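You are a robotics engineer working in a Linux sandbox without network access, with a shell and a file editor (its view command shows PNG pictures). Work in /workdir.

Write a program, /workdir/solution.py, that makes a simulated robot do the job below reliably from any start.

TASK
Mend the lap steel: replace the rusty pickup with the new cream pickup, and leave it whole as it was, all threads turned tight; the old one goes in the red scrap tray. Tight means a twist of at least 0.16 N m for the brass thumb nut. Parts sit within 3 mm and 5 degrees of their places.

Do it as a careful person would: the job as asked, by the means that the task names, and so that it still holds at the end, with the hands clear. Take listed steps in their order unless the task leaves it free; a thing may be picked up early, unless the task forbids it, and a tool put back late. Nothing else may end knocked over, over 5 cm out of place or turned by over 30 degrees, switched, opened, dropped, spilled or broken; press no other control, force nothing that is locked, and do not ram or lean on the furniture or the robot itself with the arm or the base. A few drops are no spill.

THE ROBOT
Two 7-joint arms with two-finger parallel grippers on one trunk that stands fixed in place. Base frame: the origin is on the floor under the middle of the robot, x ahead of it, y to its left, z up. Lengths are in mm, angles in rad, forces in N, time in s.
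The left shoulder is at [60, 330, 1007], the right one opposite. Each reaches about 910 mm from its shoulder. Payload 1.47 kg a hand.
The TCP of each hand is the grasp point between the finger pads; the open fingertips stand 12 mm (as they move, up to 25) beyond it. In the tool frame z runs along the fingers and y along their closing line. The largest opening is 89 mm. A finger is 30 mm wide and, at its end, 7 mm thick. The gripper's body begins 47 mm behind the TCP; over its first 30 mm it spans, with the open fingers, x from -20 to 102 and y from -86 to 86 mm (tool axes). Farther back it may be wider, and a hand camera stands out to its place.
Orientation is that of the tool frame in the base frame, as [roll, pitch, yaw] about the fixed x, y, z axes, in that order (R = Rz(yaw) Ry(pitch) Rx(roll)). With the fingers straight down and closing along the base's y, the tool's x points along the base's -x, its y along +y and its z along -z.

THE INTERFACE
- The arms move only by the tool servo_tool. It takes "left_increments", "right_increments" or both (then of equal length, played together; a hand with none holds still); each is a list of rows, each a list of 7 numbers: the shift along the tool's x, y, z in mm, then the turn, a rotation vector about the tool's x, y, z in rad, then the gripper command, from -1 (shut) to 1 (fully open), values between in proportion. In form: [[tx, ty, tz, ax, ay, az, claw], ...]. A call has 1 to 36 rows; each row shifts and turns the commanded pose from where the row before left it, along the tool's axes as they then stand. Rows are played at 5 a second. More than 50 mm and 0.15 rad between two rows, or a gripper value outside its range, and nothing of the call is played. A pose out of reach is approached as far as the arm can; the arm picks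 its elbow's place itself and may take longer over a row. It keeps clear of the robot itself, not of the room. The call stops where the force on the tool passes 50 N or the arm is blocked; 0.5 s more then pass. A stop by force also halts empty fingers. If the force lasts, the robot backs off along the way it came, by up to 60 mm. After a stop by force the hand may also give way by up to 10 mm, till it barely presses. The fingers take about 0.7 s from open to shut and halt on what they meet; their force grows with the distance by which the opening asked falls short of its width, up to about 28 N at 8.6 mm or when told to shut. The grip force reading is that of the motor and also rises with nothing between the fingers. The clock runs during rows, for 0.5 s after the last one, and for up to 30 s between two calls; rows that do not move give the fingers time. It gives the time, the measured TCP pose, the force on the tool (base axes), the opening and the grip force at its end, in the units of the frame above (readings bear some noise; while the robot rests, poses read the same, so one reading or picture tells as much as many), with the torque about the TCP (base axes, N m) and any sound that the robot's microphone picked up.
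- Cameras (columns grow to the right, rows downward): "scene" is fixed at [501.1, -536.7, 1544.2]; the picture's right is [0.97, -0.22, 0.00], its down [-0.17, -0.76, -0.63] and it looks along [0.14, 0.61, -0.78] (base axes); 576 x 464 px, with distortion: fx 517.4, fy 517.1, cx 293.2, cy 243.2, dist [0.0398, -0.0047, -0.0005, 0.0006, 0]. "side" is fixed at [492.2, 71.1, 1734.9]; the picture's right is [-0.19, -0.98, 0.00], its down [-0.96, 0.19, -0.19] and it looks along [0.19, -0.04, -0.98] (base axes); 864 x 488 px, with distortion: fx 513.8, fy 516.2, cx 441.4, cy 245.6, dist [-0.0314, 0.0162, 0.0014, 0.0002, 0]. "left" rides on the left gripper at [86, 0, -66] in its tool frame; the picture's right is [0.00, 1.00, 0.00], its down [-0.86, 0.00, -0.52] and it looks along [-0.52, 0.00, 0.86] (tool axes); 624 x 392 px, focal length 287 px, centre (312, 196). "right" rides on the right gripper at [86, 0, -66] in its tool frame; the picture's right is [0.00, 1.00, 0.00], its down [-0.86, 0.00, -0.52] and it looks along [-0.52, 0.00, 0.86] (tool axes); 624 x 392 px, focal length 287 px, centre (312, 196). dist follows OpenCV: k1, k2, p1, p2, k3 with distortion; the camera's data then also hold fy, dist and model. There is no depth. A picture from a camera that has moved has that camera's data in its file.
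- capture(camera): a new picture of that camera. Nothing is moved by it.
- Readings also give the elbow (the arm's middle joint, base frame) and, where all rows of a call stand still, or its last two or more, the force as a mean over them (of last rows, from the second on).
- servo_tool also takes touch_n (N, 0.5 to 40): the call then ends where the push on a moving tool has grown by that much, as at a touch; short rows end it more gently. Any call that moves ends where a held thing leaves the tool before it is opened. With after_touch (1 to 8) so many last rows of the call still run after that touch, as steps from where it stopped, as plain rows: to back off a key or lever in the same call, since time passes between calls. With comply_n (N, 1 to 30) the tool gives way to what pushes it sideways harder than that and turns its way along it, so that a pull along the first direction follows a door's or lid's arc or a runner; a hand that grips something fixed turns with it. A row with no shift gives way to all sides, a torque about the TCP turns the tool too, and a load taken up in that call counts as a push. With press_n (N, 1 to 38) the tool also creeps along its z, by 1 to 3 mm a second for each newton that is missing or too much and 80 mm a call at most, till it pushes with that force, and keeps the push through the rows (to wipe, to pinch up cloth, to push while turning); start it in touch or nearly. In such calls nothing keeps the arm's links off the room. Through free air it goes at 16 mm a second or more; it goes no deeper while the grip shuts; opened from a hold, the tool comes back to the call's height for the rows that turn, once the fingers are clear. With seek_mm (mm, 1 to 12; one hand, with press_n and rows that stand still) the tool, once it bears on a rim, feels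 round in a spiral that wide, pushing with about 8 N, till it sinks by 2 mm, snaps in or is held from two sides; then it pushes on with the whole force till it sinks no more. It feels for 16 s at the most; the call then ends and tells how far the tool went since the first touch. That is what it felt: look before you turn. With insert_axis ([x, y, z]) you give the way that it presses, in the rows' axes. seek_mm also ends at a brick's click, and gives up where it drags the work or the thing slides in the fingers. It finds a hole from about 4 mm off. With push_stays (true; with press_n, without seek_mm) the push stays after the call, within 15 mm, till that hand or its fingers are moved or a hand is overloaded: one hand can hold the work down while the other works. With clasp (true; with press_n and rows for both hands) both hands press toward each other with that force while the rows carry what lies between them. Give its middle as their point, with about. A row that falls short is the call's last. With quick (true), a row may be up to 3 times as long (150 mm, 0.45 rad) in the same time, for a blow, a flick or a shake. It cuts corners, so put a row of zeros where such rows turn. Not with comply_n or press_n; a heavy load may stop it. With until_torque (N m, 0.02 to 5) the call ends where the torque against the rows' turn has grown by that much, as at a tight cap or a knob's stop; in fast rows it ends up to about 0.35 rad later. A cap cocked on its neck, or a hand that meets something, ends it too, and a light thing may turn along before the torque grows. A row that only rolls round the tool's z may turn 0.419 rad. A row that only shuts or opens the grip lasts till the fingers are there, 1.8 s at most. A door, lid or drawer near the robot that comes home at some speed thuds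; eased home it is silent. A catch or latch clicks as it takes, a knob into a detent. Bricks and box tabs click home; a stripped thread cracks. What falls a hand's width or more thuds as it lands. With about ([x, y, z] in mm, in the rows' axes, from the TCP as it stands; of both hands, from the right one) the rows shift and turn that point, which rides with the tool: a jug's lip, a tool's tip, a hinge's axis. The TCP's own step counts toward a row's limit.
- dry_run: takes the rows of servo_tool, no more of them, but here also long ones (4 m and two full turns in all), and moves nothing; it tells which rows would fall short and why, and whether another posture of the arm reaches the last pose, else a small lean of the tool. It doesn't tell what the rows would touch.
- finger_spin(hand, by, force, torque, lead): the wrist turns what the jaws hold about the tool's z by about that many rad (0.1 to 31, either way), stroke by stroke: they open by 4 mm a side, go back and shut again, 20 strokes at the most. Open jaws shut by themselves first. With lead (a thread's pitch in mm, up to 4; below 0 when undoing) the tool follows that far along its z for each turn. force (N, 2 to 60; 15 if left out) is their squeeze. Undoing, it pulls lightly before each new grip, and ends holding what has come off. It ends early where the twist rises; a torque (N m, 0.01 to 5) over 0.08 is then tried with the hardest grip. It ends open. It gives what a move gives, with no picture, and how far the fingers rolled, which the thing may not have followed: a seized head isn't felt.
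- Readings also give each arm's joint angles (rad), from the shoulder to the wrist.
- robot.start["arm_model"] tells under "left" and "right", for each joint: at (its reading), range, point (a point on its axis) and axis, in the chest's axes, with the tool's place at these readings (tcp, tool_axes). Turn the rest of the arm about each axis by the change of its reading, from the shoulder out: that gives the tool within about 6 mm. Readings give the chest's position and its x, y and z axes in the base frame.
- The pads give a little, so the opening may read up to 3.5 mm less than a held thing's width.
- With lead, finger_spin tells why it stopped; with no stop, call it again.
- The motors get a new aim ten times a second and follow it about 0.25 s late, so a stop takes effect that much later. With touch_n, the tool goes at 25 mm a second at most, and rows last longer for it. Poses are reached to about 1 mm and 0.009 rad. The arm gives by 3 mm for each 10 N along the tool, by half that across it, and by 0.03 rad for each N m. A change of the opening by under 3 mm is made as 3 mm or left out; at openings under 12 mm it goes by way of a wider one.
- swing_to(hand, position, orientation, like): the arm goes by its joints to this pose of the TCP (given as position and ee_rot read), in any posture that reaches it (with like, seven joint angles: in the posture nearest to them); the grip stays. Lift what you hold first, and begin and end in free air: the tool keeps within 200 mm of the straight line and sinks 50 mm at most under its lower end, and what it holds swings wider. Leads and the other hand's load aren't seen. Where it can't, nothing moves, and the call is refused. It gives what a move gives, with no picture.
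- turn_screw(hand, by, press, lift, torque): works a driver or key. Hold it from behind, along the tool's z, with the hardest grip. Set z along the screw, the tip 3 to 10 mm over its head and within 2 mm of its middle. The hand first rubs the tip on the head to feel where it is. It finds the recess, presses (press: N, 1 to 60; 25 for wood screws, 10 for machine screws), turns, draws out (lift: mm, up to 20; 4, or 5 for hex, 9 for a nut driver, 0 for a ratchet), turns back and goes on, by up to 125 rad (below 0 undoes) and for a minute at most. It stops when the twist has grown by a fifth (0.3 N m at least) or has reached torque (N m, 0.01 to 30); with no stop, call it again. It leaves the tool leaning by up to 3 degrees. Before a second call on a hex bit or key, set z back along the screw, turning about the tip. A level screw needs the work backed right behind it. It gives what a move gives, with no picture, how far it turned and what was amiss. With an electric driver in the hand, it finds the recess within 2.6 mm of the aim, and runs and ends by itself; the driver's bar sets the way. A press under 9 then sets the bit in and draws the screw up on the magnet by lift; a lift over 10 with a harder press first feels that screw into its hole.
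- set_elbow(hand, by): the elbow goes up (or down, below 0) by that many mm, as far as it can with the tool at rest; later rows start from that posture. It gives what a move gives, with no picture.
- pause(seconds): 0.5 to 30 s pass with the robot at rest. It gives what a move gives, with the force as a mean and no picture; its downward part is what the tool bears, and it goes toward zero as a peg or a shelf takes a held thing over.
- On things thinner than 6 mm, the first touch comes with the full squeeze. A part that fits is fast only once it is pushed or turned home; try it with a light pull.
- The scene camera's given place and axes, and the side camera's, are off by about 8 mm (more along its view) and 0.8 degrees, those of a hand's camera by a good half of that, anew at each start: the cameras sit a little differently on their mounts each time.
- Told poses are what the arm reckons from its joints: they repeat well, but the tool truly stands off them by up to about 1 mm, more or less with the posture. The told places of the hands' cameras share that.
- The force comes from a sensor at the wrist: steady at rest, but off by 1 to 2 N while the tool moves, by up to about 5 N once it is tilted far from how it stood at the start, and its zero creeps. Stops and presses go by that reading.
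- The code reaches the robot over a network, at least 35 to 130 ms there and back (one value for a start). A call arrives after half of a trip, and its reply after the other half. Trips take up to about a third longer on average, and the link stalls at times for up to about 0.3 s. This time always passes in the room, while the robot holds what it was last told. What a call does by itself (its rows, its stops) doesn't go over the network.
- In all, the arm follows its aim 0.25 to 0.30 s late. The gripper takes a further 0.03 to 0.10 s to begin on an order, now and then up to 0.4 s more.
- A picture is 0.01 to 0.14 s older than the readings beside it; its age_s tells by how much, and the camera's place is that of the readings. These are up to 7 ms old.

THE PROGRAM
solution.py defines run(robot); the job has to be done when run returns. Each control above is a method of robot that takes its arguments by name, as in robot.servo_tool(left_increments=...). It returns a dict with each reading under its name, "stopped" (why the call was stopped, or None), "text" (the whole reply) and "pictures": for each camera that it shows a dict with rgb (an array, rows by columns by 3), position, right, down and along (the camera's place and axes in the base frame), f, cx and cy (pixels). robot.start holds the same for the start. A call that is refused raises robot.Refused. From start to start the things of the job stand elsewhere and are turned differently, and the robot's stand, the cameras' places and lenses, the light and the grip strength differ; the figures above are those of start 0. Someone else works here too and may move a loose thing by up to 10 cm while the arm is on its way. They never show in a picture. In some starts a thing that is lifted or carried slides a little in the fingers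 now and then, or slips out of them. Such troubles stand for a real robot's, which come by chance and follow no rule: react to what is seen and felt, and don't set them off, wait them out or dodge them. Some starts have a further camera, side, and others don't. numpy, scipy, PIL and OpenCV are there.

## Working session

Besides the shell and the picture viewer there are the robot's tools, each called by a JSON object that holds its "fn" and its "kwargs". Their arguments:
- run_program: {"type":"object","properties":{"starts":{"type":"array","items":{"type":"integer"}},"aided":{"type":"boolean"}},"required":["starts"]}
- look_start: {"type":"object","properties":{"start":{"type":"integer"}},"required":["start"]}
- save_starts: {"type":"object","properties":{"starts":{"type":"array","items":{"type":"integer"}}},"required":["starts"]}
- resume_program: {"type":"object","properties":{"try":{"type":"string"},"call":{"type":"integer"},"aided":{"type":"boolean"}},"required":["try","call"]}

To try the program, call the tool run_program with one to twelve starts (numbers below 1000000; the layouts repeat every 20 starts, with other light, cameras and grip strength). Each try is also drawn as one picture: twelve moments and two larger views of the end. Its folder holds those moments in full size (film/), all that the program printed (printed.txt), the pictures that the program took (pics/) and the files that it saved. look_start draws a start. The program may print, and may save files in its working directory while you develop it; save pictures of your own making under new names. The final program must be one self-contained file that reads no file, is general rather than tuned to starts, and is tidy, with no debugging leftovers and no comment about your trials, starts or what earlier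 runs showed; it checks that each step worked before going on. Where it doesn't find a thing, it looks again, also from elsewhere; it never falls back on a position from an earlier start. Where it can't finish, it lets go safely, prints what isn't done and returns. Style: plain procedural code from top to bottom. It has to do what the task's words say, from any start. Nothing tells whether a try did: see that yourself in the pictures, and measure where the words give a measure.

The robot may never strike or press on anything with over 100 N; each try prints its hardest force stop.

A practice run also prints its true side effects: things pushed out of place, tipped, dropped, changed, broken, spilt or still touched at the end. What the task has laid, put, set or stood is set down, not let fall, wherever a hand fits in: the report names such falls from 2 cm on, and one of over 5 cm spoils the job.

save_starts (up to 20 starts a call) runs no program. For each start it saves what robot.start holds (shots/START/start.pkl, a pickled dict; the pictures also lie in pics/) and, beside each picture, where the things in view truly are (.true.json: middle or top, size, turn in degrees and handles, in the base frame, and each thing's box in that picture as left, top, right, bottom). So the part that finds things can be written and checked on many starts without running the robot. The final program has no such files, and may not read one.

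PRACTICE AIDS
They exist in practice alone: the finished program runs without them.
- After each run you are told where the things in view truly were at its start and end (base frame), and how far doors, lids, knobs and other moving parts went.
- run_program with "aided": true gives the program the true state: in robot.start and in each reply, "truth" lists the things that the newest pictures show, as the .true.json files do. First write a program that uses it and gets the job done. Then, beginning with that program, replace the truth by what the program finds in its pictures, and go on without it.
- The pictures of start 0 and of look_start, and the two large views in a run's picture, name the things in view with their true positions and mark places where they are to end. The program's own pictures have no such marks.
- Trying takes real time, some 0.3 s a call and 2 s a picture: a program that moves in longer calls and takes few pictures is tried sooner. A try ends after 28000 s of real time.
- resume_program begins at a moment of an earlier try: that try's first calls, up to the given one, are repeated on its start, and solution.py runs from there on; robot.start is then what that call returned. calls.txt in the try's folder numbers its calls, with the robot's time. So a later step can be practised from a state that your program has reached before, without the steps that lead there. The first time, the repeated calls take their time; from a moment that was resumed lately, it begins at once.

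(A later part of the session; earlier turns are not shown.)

View /workdir/v/m1.png

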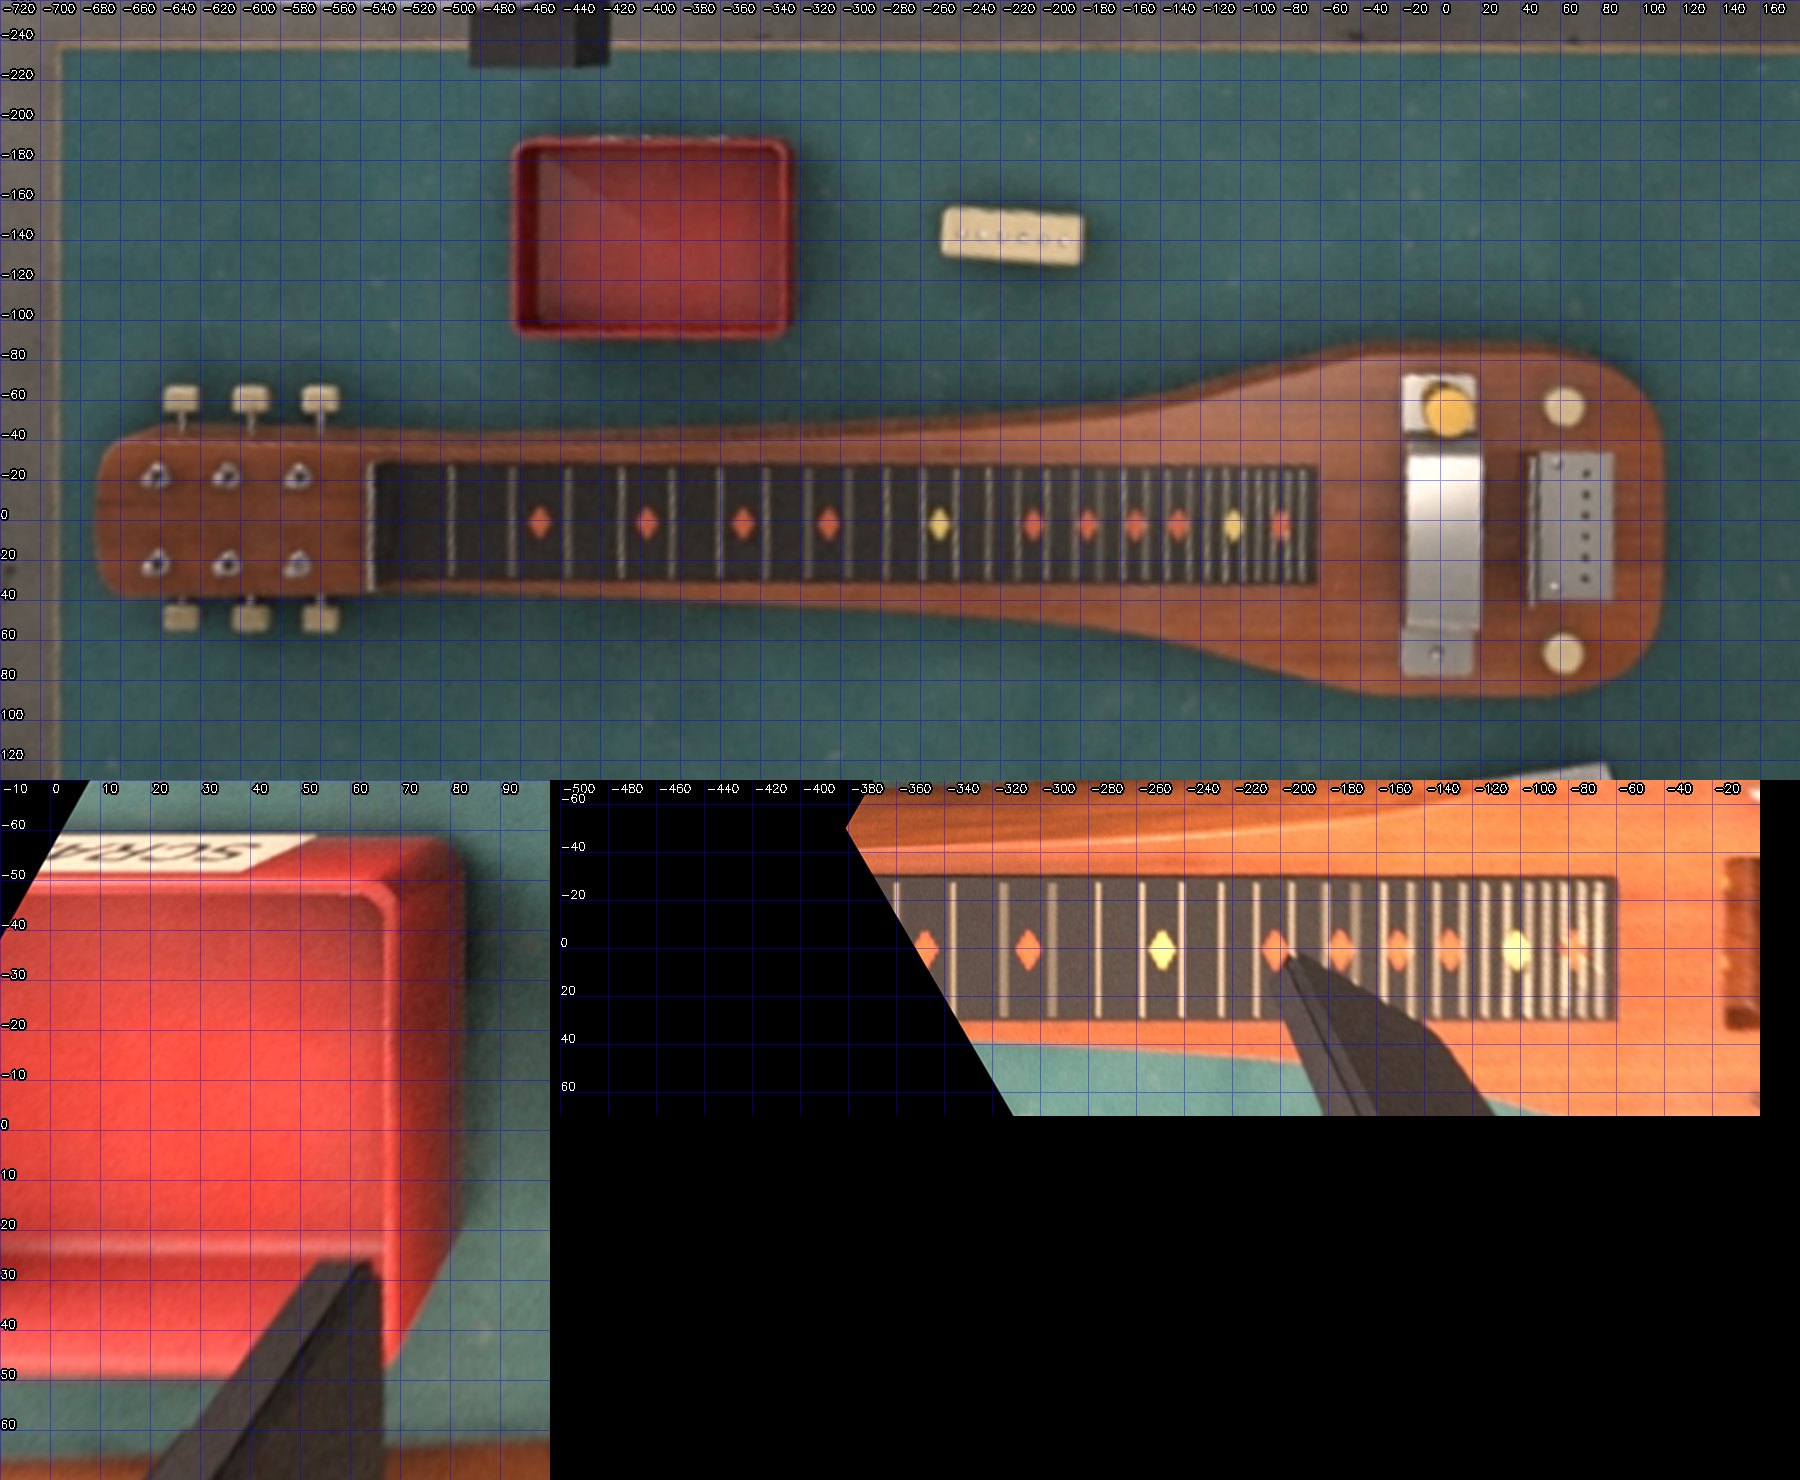

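```bash
cd /workdir && ls . dev runs && cat dev/mo.py && cat dev/col.py && cat dev/ortho.py && cat dev/mont.py
```

```text
.:
dev
pics
runs
shots
solution.py
start0
tool_sum.py
v

dev:
an6.py
ba.py
base.py
col.py
e1.py
e2.py
e3.py
e4.py
e5.py
e6.py
e7.py
e8.py
e9.py
mo.py
mont.py
ortho.py
x0.npy

runs:
002_start0
003_start0
004_start0
005_start0
006_start0
007_start0
008_start18
009_start18
010_start18
import numpy as np, cv2, pickle
from scipy.spatial.transform import Rotation as Rot
np.set_printoptions(precision=2, suppress=True, linewidth=170)
S={'aim':{}, 'jaw':{}}
UP=np.array([0,0,1.])
def begin(robot):
    S['robot']=robot; S['r']=robot.start
    if 'left_position' not in robot.start: S['r']=robot.pause(seconds=0.5)
    for h in ('left','right'):
        S['aim'][h]=pose(h); S['jaw'][h]=89 if S['r'][h+'_gripper_force']<5 else 0
        if 0<S['jaw'][h]: S['jaw'][h]=S['r'][h+'_opening']
def pose(h):
    r=S['r']; return np.array(r[h+'_position'],float), Rot.from_euler('xyz',r[h+'_ee_rot']).as_matrix()
def rz(a): return Rot.from_euler('z',a).as_matrix()
def down(yaw=0,tilt=0):
    return rz(np.radians(yaw))@np.diag([-1.,1,-1])@Rot.from_euler('y',tilt,degrees=True).as_matrix()
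def extra(r): return {k:v for k,v in r.items() if not k.startswith(('left_','right_','text','truth','pictures','chest','left joints','right joints','stopped'))}
def show(h,tag=''):
    r=S['r']
    print(tag,'p',r[h+'_position'],'rot',r[h+'_ee_rot'],'F',r[h+'_ft_force'],'M',r[h+'_moment'],'op',r[h+'_opening'],r[h+'_gripper_force'],(r.get('stopped') or '')[:140],extra(r))
def go(h,p=None,R=None,jaw=None,step=40,still=0,quiet=False,**k):
    p0,R0=S['aim'][h]
    p=p0 if p is None else np.array(p,float); R=R0 if R is None else R
    if jaw is not None: S['jaw'][h]=jaw
    c=float(np.clip(S['jaw'][h]/44.5-1,-1,1))
    D=R0.T@R; roll=np.arctan2(D[1,0]-D[0,1],D[0,0]+D[1,1])
    j=S['r'][h+'_joint angles'][6]; s=-1 if h=='left' else 1
    if abs(roll)>0.3: roll=min((roll+2*np.pi*k for k in (-1,0,1)),key=lambda a:abs(j+s*a))
    lean=Rot.from_matrix(D@rz(-roll)).as_rotvec()
    n=int(max(1,np.ceil(np.linalg.norm(p-p0)/step),np.ceil((abs(roll)+np.linalg.norm(lean))/0.14)))
    rows=[];Ra=R0
    for i in range(1,n+1):
        Rb=R0@Rot.from_rotvec(lean*i/n).as_matrix()@rz(roll*i/n)
        rows.append([*map(float,Ra.T@(p-p0)/n),*map(float,Rot.from_matrix(Ra.T@Rb).as_rotvec()),c]); Ra=Rb
    rows+=[[0,0,0,0,0,0,c]]*still
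    for i in range(0,len(rows),36):
        r=S['r']=S['robot'].servo_tool(**{h+'_increments':rows[i:i+36]},**k)
        if r['stopped']: break
    pm,Rm=pose(h)
    if r['stopped'] and np.linalg.norm(p-p0)>0:
        d=(p-p0)/np.linalg.norm(p-p0); p=p0+d*((pm-p0)@d)
    e=Rot.from_matrix(Rm@R.T).as_rotvec()
    if np.linalg.norm(pm-p)>2.5 or np.linalg.norm(e)>0.025 or 'press_n' in k: S['aim'][h]=pm,Rm
    else: S['aim'][h]=p+0.3*(pm-p),Rot.from_rotvec(0.3*e).as_matrix()@R
    if not quiet: show(h,'go %s'%p)
    return r
def up(h,d,**k): return go(h,S['aim'][h][0]+d*UP,**k)
def grip(h,mm): return go(h,jaw=mm,still=4)
def spin(h,**k):
    r=S['r']=S['robot'].finger_spin(hand=h,**k); S['aim'][h]=pose(h); show(h,'spin')
    S['jaw'][h]=0 if r[h+'_gripper_force']>5 else r[h+'_opening']
    return r
def truth(r): return {t['name']:t for t in r.get('truth',[])}
def tr(name,cam='scene'):
    t=truth(S['robot'].capture(camera=cam)).get(name); print('   TRUE',t and (t['name'],t['centre'],t['yaw'],t['tilt'],t['foot_top_z'])); return t
def snap(cam,name=None):
    r=S['robot'].capture(camera=cam)
    pic=r['pictures'][cam]
    if name: pickle.dump({'pic':pic,'truth':r.get('truth'),'r':{k:v for k,v in S['r'].items() if k not in('pictures',)},'hand':cam},open(name+'.pkl','wb'))
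    return pic
import pickle,json,glob,numpy as np,cv2
from PIL import Image, ImageDraw
def teal(rgb):
    a=rgb.reshape(-1,3).astype(float)+4
    m=(np.log(a[:,0]/a[:,1])<-0.12)&(a[:,1]>45)
    return np.median(a[m],axis=0)
D={k:[] for k in ('teal','new cream pickup','red scrap tray','chrome hand rest','brass thumb nut','wood')}
for i in range(60):
    s=pickle.load(open(f'shots/{i}/start.pkl','rb'))
    for c,p in s['pictures'].items():
        if c=='scene': continue
        t=teal(p['rgb']); D['teal'].append((t,t))
        for th in json.load(open(f'shots/{i}/pics/000_{c}.true.json'))['things']:
            if th['name'] in D:
                l,u,r,b=th['box']; x,y=(l+r)//2,(u+b)//2
                if th['name']=='brass thumb nut' and c!='side': y=int(u+(b-u)*0.62)
                if th['name']=='chrome hand rest' and c!='side': y=int(u+(b-u)*0.75)
                if 3<x<p['rgb'].shape[1]-3 and y<p['rgb'].shape[0]-3:
                    v=np.median(p['rgb'][y-1:y+2,x-1:x+2].reshape(-1,3),axis=0)+4.
                    if v.max()>70: D[th['name']].append((v,t))
                if th['name']=='chrome hand rest':
                    P=np.array(th['centre'])+[-48,-60,-12]-p['position']; q=np.array([P@p['right'],P@p['down']])/(P@p['along'])*p['f']+[p['cx'],p['cy']]
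                    x,y=q.astype(int)
                    if 3<x<p['rgb'].shape[1]-3 and y<p['rgb'].shape[0]-3:
                        v=np.median(p['rgb'][y-1:y+2,x-1:x+2].reshape(-1,3),axis=0)+4.
                        if v.max()>70: D['wood'].append((v,t))
np.set_printoptions(precision=2,suppress=True)
for k,v in D.items():
    a=np.log(np.array([x[0] for x in v]));t=np.log(np.array([x[1] for x in v]))
    P=[1,5,25,50,75,95,99]
    print(k,len(a)); print('   rg',np.percentile(a[:,0]-a[:,1],P),' rel',np.percentile(a[:,0]-a[:,1]-t[:,0]+t[:,1],P)); print('   gb',np.percentile(a[:,1]-a[:,2],P),' rel',np.percentile(a[:,1]-a[:,2]-t[:,1]+t[:,2],P)); print('   G ',np.percentile(np.exp(a[:,1]),P),' rel',np.percentile(a[:,1]-t[:,1],P))
import pickle,glob,numpy as np,cv2,sys
from scipy.spatial.transform import Rotation as Rot
X0=np.load('/workdir/dev/x0.npy')
def load(f,x=X0):
    p=dict(pickle.load(open(f,'rb'))['pic'])
    C=np.array([p['right'],p['down'],p['along']]).T
    p['o']=p['position']+C@x[:3]; p['C']=C@Rot.from_rotvec(x[3:6]/100).as_matrix()
    return p
def proj(p,P):
    q=(P-p['o'])@p['C']; return q[...,:2]/q[...,2:]*p['f']+[p['cx'],p['cy']]
def plane(p,O,U,V,ur,vr,s,grid=10,lab=True):
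    u=np.arange(ur[0],ur[1],1/s);v=np.arange(vr[0],vr[1],1/s)
    P=np.array(O)+u[None,:,None]*np.array(U)+v[:,None,None]*np.array(V)
    q=proj(p,P).astype(np.float32)
    im=cv2.remap(p['rgb'][:,:,::-1].copy(),q[...,0],q[...,1],cv2.INTER_CUBIC)
    if grid:
        o=im.copy()
        for a in range(int(np.ceil(ur[0]/grid))*grid,int(ur[1]),grid):
            X=int(round((a-ur[0])*s));cv2.line(o,(X,0),(X,9999),(255,0,0),1)
            cv2.putText(im,str(a),(X+2,12),0,0.38,(0,0,0),3);cv2.putText(im,str(a),(X+2,12),0,0.38,(255,255,255),1)
        for a in range(int(np.ceil(vr[0]/grid))*grid,int(vr[1]),grid):
            Y=int(round((a-vr[0])*s));cv2.line(o,(0,Y),(9999,Y),(255,0,0),1)
            cv2.putText(im,str(a),(0,Y-2),0,0.38,(0,0,0),3);cv2.putText(im,str(a),(0,Y-2),0,0.38,(255,255,255),1)
        m=(o!=im).any(2)&(o==(255,0,0)).all(2)
        im[m]=(im[m]*0.6+o[m]*0.4)
    return im
import sys,pickle,numpy as np,cv2
# usage: mont.py out cols scale files...
out,cols,sc=sys.argv[1],int(sys.argv[2]),float(sys.argv[3])
ims=[]
for f in sys.argv[4:]:
    crop=None
    if ':' in f: f,c=f.split(':'); crop=list(map(int,c.split(',')))
    im=pickle.load(open(f,'rb'))['pic']['rgb'][:,:,::-1] if f.endswith('pkl') else cv2.imread(f)
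    if crop: im=im[crop[1]:crop[3],crop[0]:crop[2]]
    im=cv2.resize(im,None,fx=sc,fy=sc,interpolation=cv2.INTER_CUBIC if sc>1 else cv2.INTER_AREA)
    cv2.putText(im,f.replace('runs/','').replace('/pics',''),(5,18),0,0.55,(0,255,255),1)
    ims.append(im)
H=max(i.shape[0] for i in ims);W=max(i.shape[1] for i in ims)
ims=[cv2.copyMakeBorder(i,0,H-i.shape[0],0,W-i.shape[1],0) for i in ims]
while len(ims)%cols: ims.append(ims[0]*0)
cv2.imwrite(out,np.vstack([np.hstack(ims[r:r+cols]) for r in range(0,len(ims),cols)]))
```

```bash
cd /workdir && cat dev/e9.py && cat shots/3/pics/000_scene.true.json | head -c 2500 && ls shots/3/pics && cat dev/ba.py
```

```text
def run(robot):
    begin(robot); h='left'
    grip(h,52); up(h,50); t=tr('chrome hand rest')
    G=np.array([734,100,0.]); N=G+[-64,0,0]
    P1=np.array([624.3,209.9,0])
    go(h,P1+[0,0,860],down(180),jaw=42); snap(h,'c0'); go(h,P1+[0,0,791.3],step=20); grip(h,0); up(h,70); go(h,N+[0,0,858]); snap(h,'c1'); tr('brass thumb nut')
    for d in [(2.5,0),(0,-1.5),(-1,0),(0,0)]:
        go(h,N+[*d,848],quiet=True); go(h,N+[*d,836],step=1.5,touch_n=4); print('      offset',d)
    tr('brass thumb nut')
    r=spin(h,by=2.5,lead=1.0,force=25,torque=0.24); tr('brass thumb nut'); snap(h,'c2')
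    for i in range(4):
        r=spin(h,by=31,lead=1.0,force=25,torque=0.24); tr('brass thumb nut'); print(r['text'][-400:])
        if r['stopped']: break
    grip(h,0)
    for i in range(6):
        p,R=S['aim'][h]; s=S['r']['left_joint angles'][6]
        go(h,R=R@rz(0.02),still=3)
        if abs(S['r']['left_moment'][2])>0.2: break
    tr('brass thumb nut')
    grip(h,45); up(h,50); snap(h,'c3')
{"time_s": 0.0, "things": [{"name": "new cream pickup", "centre": [558.0, 149.0, 751.0], "size": [24.0, 72.0, 22.0], "yaw": -78.0, "tilt": 0, "foot_top_z": [740.0, 762.0], "box": [323, 334, 362, 354]}, {"name": "chrome hand rest", "centre": [735.0, 200.0, 794.0], "size": [36.0, 150.0, 25.0], "yaw": -90.0, "tilt": 0, "foot_top_z": [782.0, 807.0], "box": [211, 303, 286, 338]}, {"name": "brass thumb nut", "centre": [671.0, 200.0, 803.0], "size": [24.0, 24.0, 38.0], "yaw": -90.0, "tilt": 0, "foot_top_z": [784.0, 821.0], "box": [271, 312, 284, 334]}, {"name": "rusty pickup", "centre": [735.0, 200.0, 783.0], "size": [24.0, 72.0, 22.0], "yaw": -90.0, "tilt": 0, "foot_top_z": [772.0, 794.0], "box": [229, 316, 265, 332]}, {"name": "scrap", "top": [595.0, -200.0, 744.0], "size": [134.0, 94.0], "yaw": -90.0}, {"name": "red scrap tray", "centre": [595.0, -200.0, 755.0], "size": [140.0, 100.0, 30.0], "yaw": -90.0, "tilt": 0, "foot_top_z": [740.0, 770.0], "box": [350, 225, 407, 272]}]}000_left.json
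000_left.png
000_left.true.json
000_right.json
000_right.png
000_right.true.json
000_scene.json
000_scene.png
000_scene.true.json
000_side.json
000_side.png
000_side.true.json
import pickle,glob,numpy as np,cv2
from scipy.spatial.transform import Rotation as Rot
from scipy.optimize import least_squares
np.set_printoptions(precision=3,suppress=True,linewidth=160)
fs=sorted(glob.glob('runs/006_start0/m*.pkl'))[:31]
D=[pickle.load(open(f,'rb')) for f in fs]
for d in D[:4]:
    p=d['pic'];r=d['r'];R=Rot.from_euler('xyz',r['left_ee_rot']).as_matrix()
    C=np.array([p['right'],p['down'],p['along']]).T
    print(R.T@(p['position']-r['left_position']),(R.T@C).ravel(),p['f'],p['age_s'], list(p))
sift=cv2.SIFT_create(contrastThreshold=0.015)
K=[]
for d in D:
    g=cv2.cvtColor(d['pic']['rgb'],cv2.COLOR_RGB2GRAY)
    m=np.full(g.shape,255,np.uint8); m[245:,:200]=0; m[245:,405:]=0
    K.append(sift.detectAndCompute(g,m))
def cam(p,x):
    C=np.array([p['right'],p['down'],p['along']]).T
    return p['position']+C@x[:3], C@Rot.from_rotvec(x[3:6]/100).as_matrix()
def rays(p,uv,x):
    o,C=cam(p,x); v=np.c_[(uv-[p['cx']+x[6],p['cy']+x[7]])/(p['f']*(1+x[8]/100)),np.ones(len(uv))]@C.T
    return o,v/np.linalg.norm(v,axis=1)[:,None]
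P=[]
def res1(i,j,a,b,x):
    o1,v1=rays(D[i]['pic'],a,x);o2,v2=rays(D[j]['pic'],b,x)
    out=[]
    return o1,v1,o2,v2
bf=cv2.BFMatcher()
for i in range(len(D)):
  for j in range(i):
    ms=[m for m,n in bf.knnMatch(K[i][1],K[j][1],k=2) if m.distance<0.75*n.distance]
    if len(ms)<5: continue
    a=np.array([K[i][0][m.queryIdx].pt for m in ms]);b=np.array([K[j][0][m.trainIdx].pt for m in ms])
    o1,v1,o2,v2=res1(i,j,a,b,np.zeros(9))
    for z in (740,783):
        A=o1+v1*((z-o1[2])/v1[:,2])[:,None];B=o2+v2*((z-o2[2])/v2[:,2])[:,None]
        ok=(np.linalg.norm(A-B,axis=1)<12)
        if ok.any(): P.append((i,j,a[ok],b[ok],z))
print(sum(len(p[2]) for p in P))
def res(x,free):
    x=x.copy()
    if not free: x[6:9]=0
    out=[]
    for i,j,a,b,z in P:
        o1,v1,o2,v2=res1(i,j,a,b,x)
        n=np.cross(v1,v2); s=np.linalg.norm(n,axis=1)
        out.append((n@(o2-o1))/np.maximum(s,0.15))
    return np.concatenate(out+[x*1e-3])
for free in (0,1):
    x=np.zeros(9)
    for fs_ in (2,0.3):
        s=least_squares(res,x,args=(free,),loss='cauchy',f_scale=fs_);x=s.x
    print(x,np.median(abs(s.fun)),s.cost)
    if not free: np.save('dev/x0.npy',x)
```

```bash
cd /workdir && sed -i "s/if th\['name'\] in D:/if th['name'] in D and 'box' in th:/" dev/col.py && python3 dev/col.py; ls runs/006_start0 runs/008_start18 | head -80; python3 dev/mont.py v/m1.png 3 0.8 shots/{0,26,50}/pics/000_left.png shots/{0,26,50}/pics/000_scene.png shots/{0,26,50}/pics/000_right.png
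```

```text
teal 180
   rg [-0.5  -0.47 -0.44 -0.42 -0.4  -0.37 -0.28]  rel [0. 0. 0. 0. 0. 0. 0.]
   gb [-0.05 -0.03 -0.01  0.01  0.02  0.05  0.08]  rel [0. 0. 0. 0. 0. 0. 0.]
   G  [ 72.37  78.9   89.75 106.   115.   128.05 145.21]  rel [0. 0. 0. 0. 0. 0. 0.]
new cream pickup 176
   rg [-0.    0.02  0.05  0.07  0.09  0.12  0.16]  rel [0.4  0.44 0.49 0.5  0.51 0.52 0.52]
   gb [0.14 0.16 0.2  0.22 0.24 0.28 0.29]  rel [0.12 0.17 0.19 0.22 0.23 0.25 0.26]
   G  [151.25 164.   191.   212.5  226.5  253.25 259.  ]  rel [0.57 0.62 0.67 0.7  0.76 0.83 0.84]
red scrap tray 169
   rg [0.59 0.67 0.8  0.88 0.98 1.1  1.15]  rel [1.03 1.1  1.23 1.31 1.42 1.48 1.53]
   gb [0.01 0.03 0.06 0.08 0.1  0.15 0.18]  rel [0.03 0.04 0.06 0.07 0.09 0.12 0.15]
   G  [29.68 43.2  59.   66.   72.   85.6  91.6 ]  rel [-1.24 -1.02 -0.56 -0.45 -0.31 -0.15 -0.06]
chrome hand rest 179
   rg [-0.06 -0.04 -0.01  0.01  0.03  0.06  0.13]  rel [0.4  0.42 0.42 0.43 0.44 0.45 0.45]
   gb [-0.01  0.    0.03  0.05  0.06  0.09  0.12]  rel [0.01 0.02 0.03 0.04 0.05 0.05 0.06]
   G  [101.84 128.9  148.   167.   183.   231.   254.66]  rel [-0.11  0.25  0.31  0.46  0.6   0.89  1.07]
brass thumb nut 179
   rg [0.   0.06 0.2  0.23 0.27 0.38 0.42]  rel [0.43 0.49 0.62 0.65 0.68 0.78 0.84]
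   gb [0.11 0.39 0.62 0.68 0.74 0.84 0.89]  rel [0.11 0.38 0.62 0.68 0.73 0.82 0.86]
   G  [ 72.    77.    94.   124.   156.   234.   258.22]  rel [-0.37 -0.31 -0.19  0.18  0.49  0.92  1.15]
wood 157
   rg [0.25 0.34 0.43 0.48 0.52 0.56 0.6 ]  rel [0.68 0.77 0.85 0.91 0.94 0.96 0.97]
   gb [0.15 0.2  0.27 0.38 0.44 0.49 0.51]  rel [0.15 0.19 0.27 0.38 0.42 0.46 0.47]
   G  [ 82.    84.8   95.   102.   110.   132.   161.72]  rel [-0.19 -0.16 -0.09 -0.03  0.14  0.29  0.43]
runs/006_start0:
calls.txt
film
film.png
m00.pkl
m01.pkl
m02.pkl
m03.pkl
m04.pkl
m05.pkl
m06.pkl
m07.pkl
m08.pkl
m09.pkl
m10.pkl
m11.pkl
m12.pkl
m13.pkl
m14.pkl
m15.pkl
m16.pkl
m17.pkl
m18.pkl
m19.pkl
m20.pkl
m21.pkl
m22.pkl
m23.pkl
m24.pkl
m25.pkl
m26.pkl
m27.pkl
m28.pkl
m29.pkl
m30.pkl
m31.pkl
m32.pkl
pics
printed.txt
solution.py

runs/008_start18:
c0.pkl
c1.pkl
c10.pkl
c11.pkl
c12.pkl
c13.pkl
c14.pkl
c15.pkl
c16.pkl
c17.pkl
c2.pkl
c3.pkl
c4.pkl
c5.pkl
c6.pkl
c7.pkl
c8.pkl
c9.pkl
calls.txt
film
film.png
pics
printed.txt
solution.py
```

View /workdir/v/m1.png

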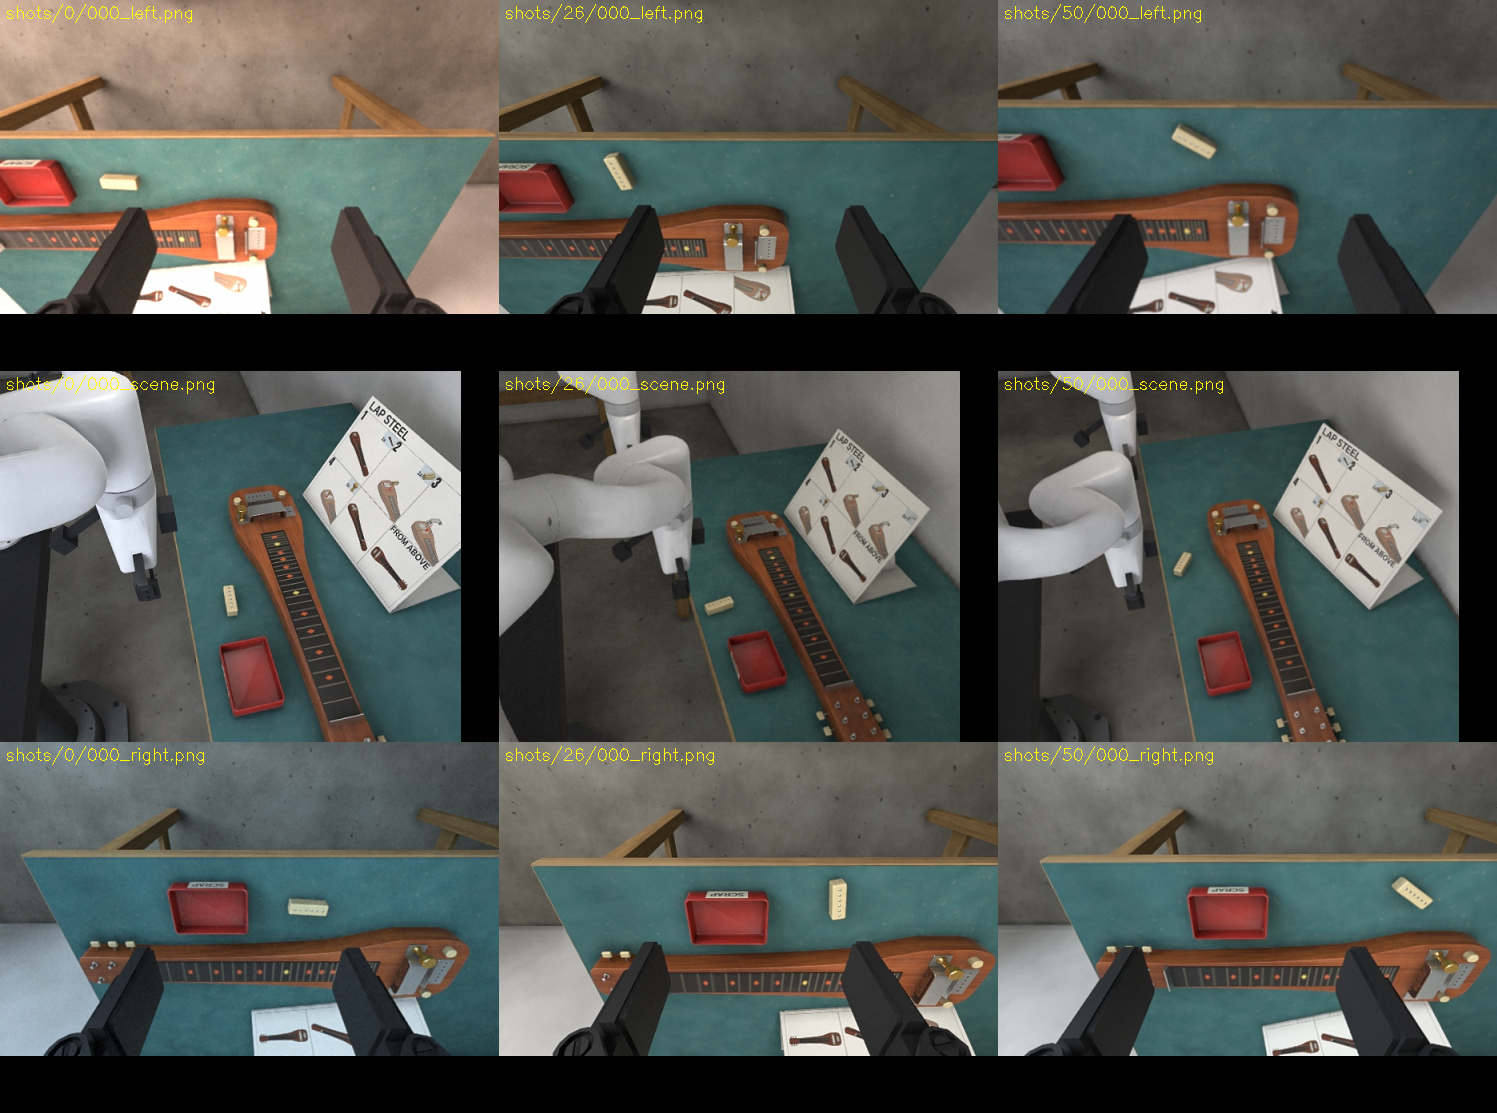

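```bash
cd /workdir && python3 dev/mont.py v/m1.png 3 1.0 runs/008_start18/c{0,1,2,3,4,5,6,7,8,9,10,11}.pkl && python3 dev/mont.py v/m2.png 3 1.0 runs/008_start18/c{12,13,14,15,16,17}.pkl runs/010_start18/c{0,1,2}.pkl; cat dev/e7.py
```

```text
def near(a,c=180): return (a-c+90)%180-90+c
def run(robot):
    begin(robot); T=truth(robot.start); h='left'
    G=np.array(T['chrome hand rest']['centre']); G[2]=0
    N=G+[-64,0,0]
    go(h,N+[0,0,900],down(90)); snap(h,'c0')
    go(h,N+[0,0,900],down(180)); snap(h,'c1')
    go(h,N+[0,0,900],down(270)); snap(h,'c2')
    go(h,N+[0,0,865],down(180),jaw=40); snap(h,'c3')
    go(h,N+[0,0,834],step=8,touch_n=5)
    for i in range(5):
        r=spin(h,by=-31,lead=-1.0,force=25)
        if r['stopped']: break
    up(h,15,step=5); snap(h,'c4')
    P1=G+[-110,110,0]; P2=G+[-60,180,0]
    go(h,P1+[0,0,860],down(180)); go(h,P1+[0,0,798]); go(h,P1+[0,0,785],step=2,touch_n=3); grip(h,45); up(h,60); snap(h,'c5')
    L=down(180,8)
    go(h,G+[0,0,860],L,jaw=52); snap(h,'c6')
    go(h,G+[0,0,821],step=8,touch_n=5); grip(h,0); snap(h,'c7'); up(h,14,step=3); up(h,10); snap(h,'c8')
    go(h,P2+[0,0,845]); go(h,P2+[0,0,786]); go(h,P2+[0,0,770],step=2,touch_n=3); grip(h,52); up(h,60); snap(h,'c9')
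    go(h,G+[0,0,850],L,jaw=40); snap(h,'c10')
    go(h,G+[0,0,809],step=8,touch_n=5); grip(h,0); snap(h,'c11'); up(h,14,step=3); up(h,20); snap(h,'c12')
    P3=np.array([580,0,0.])
    go(h,P3+[0,0,845]); go(h,P3+[0,0,783]); go(h,P3+[0,0,770],step=2,touch_n=3); grip(h,45); up(h,60); snap(h,'c13')
    t=tr('new cream pickup'); C=np.array(t['centre']); yaw=near(t['yaw']+90)
    go(h,[C[0],C[1],840],down(yaw,8),jaw=42); snap(h,'c14')
    go(h,[C[0],C[1],776],step=8,touch_n=5); grip(h,0); snap(h,'c15')
    up(h,70); go(h,G+[0,0,840],L); snap(h,'c16'); tr('new cream pickup')
    go(h,G+[0,0,824]); snap(h,'c17'); tr('new cream pickup')
    go(h,G+[0,0,803],step=1.5,touch_n=6); tr('new cream pickup')
```

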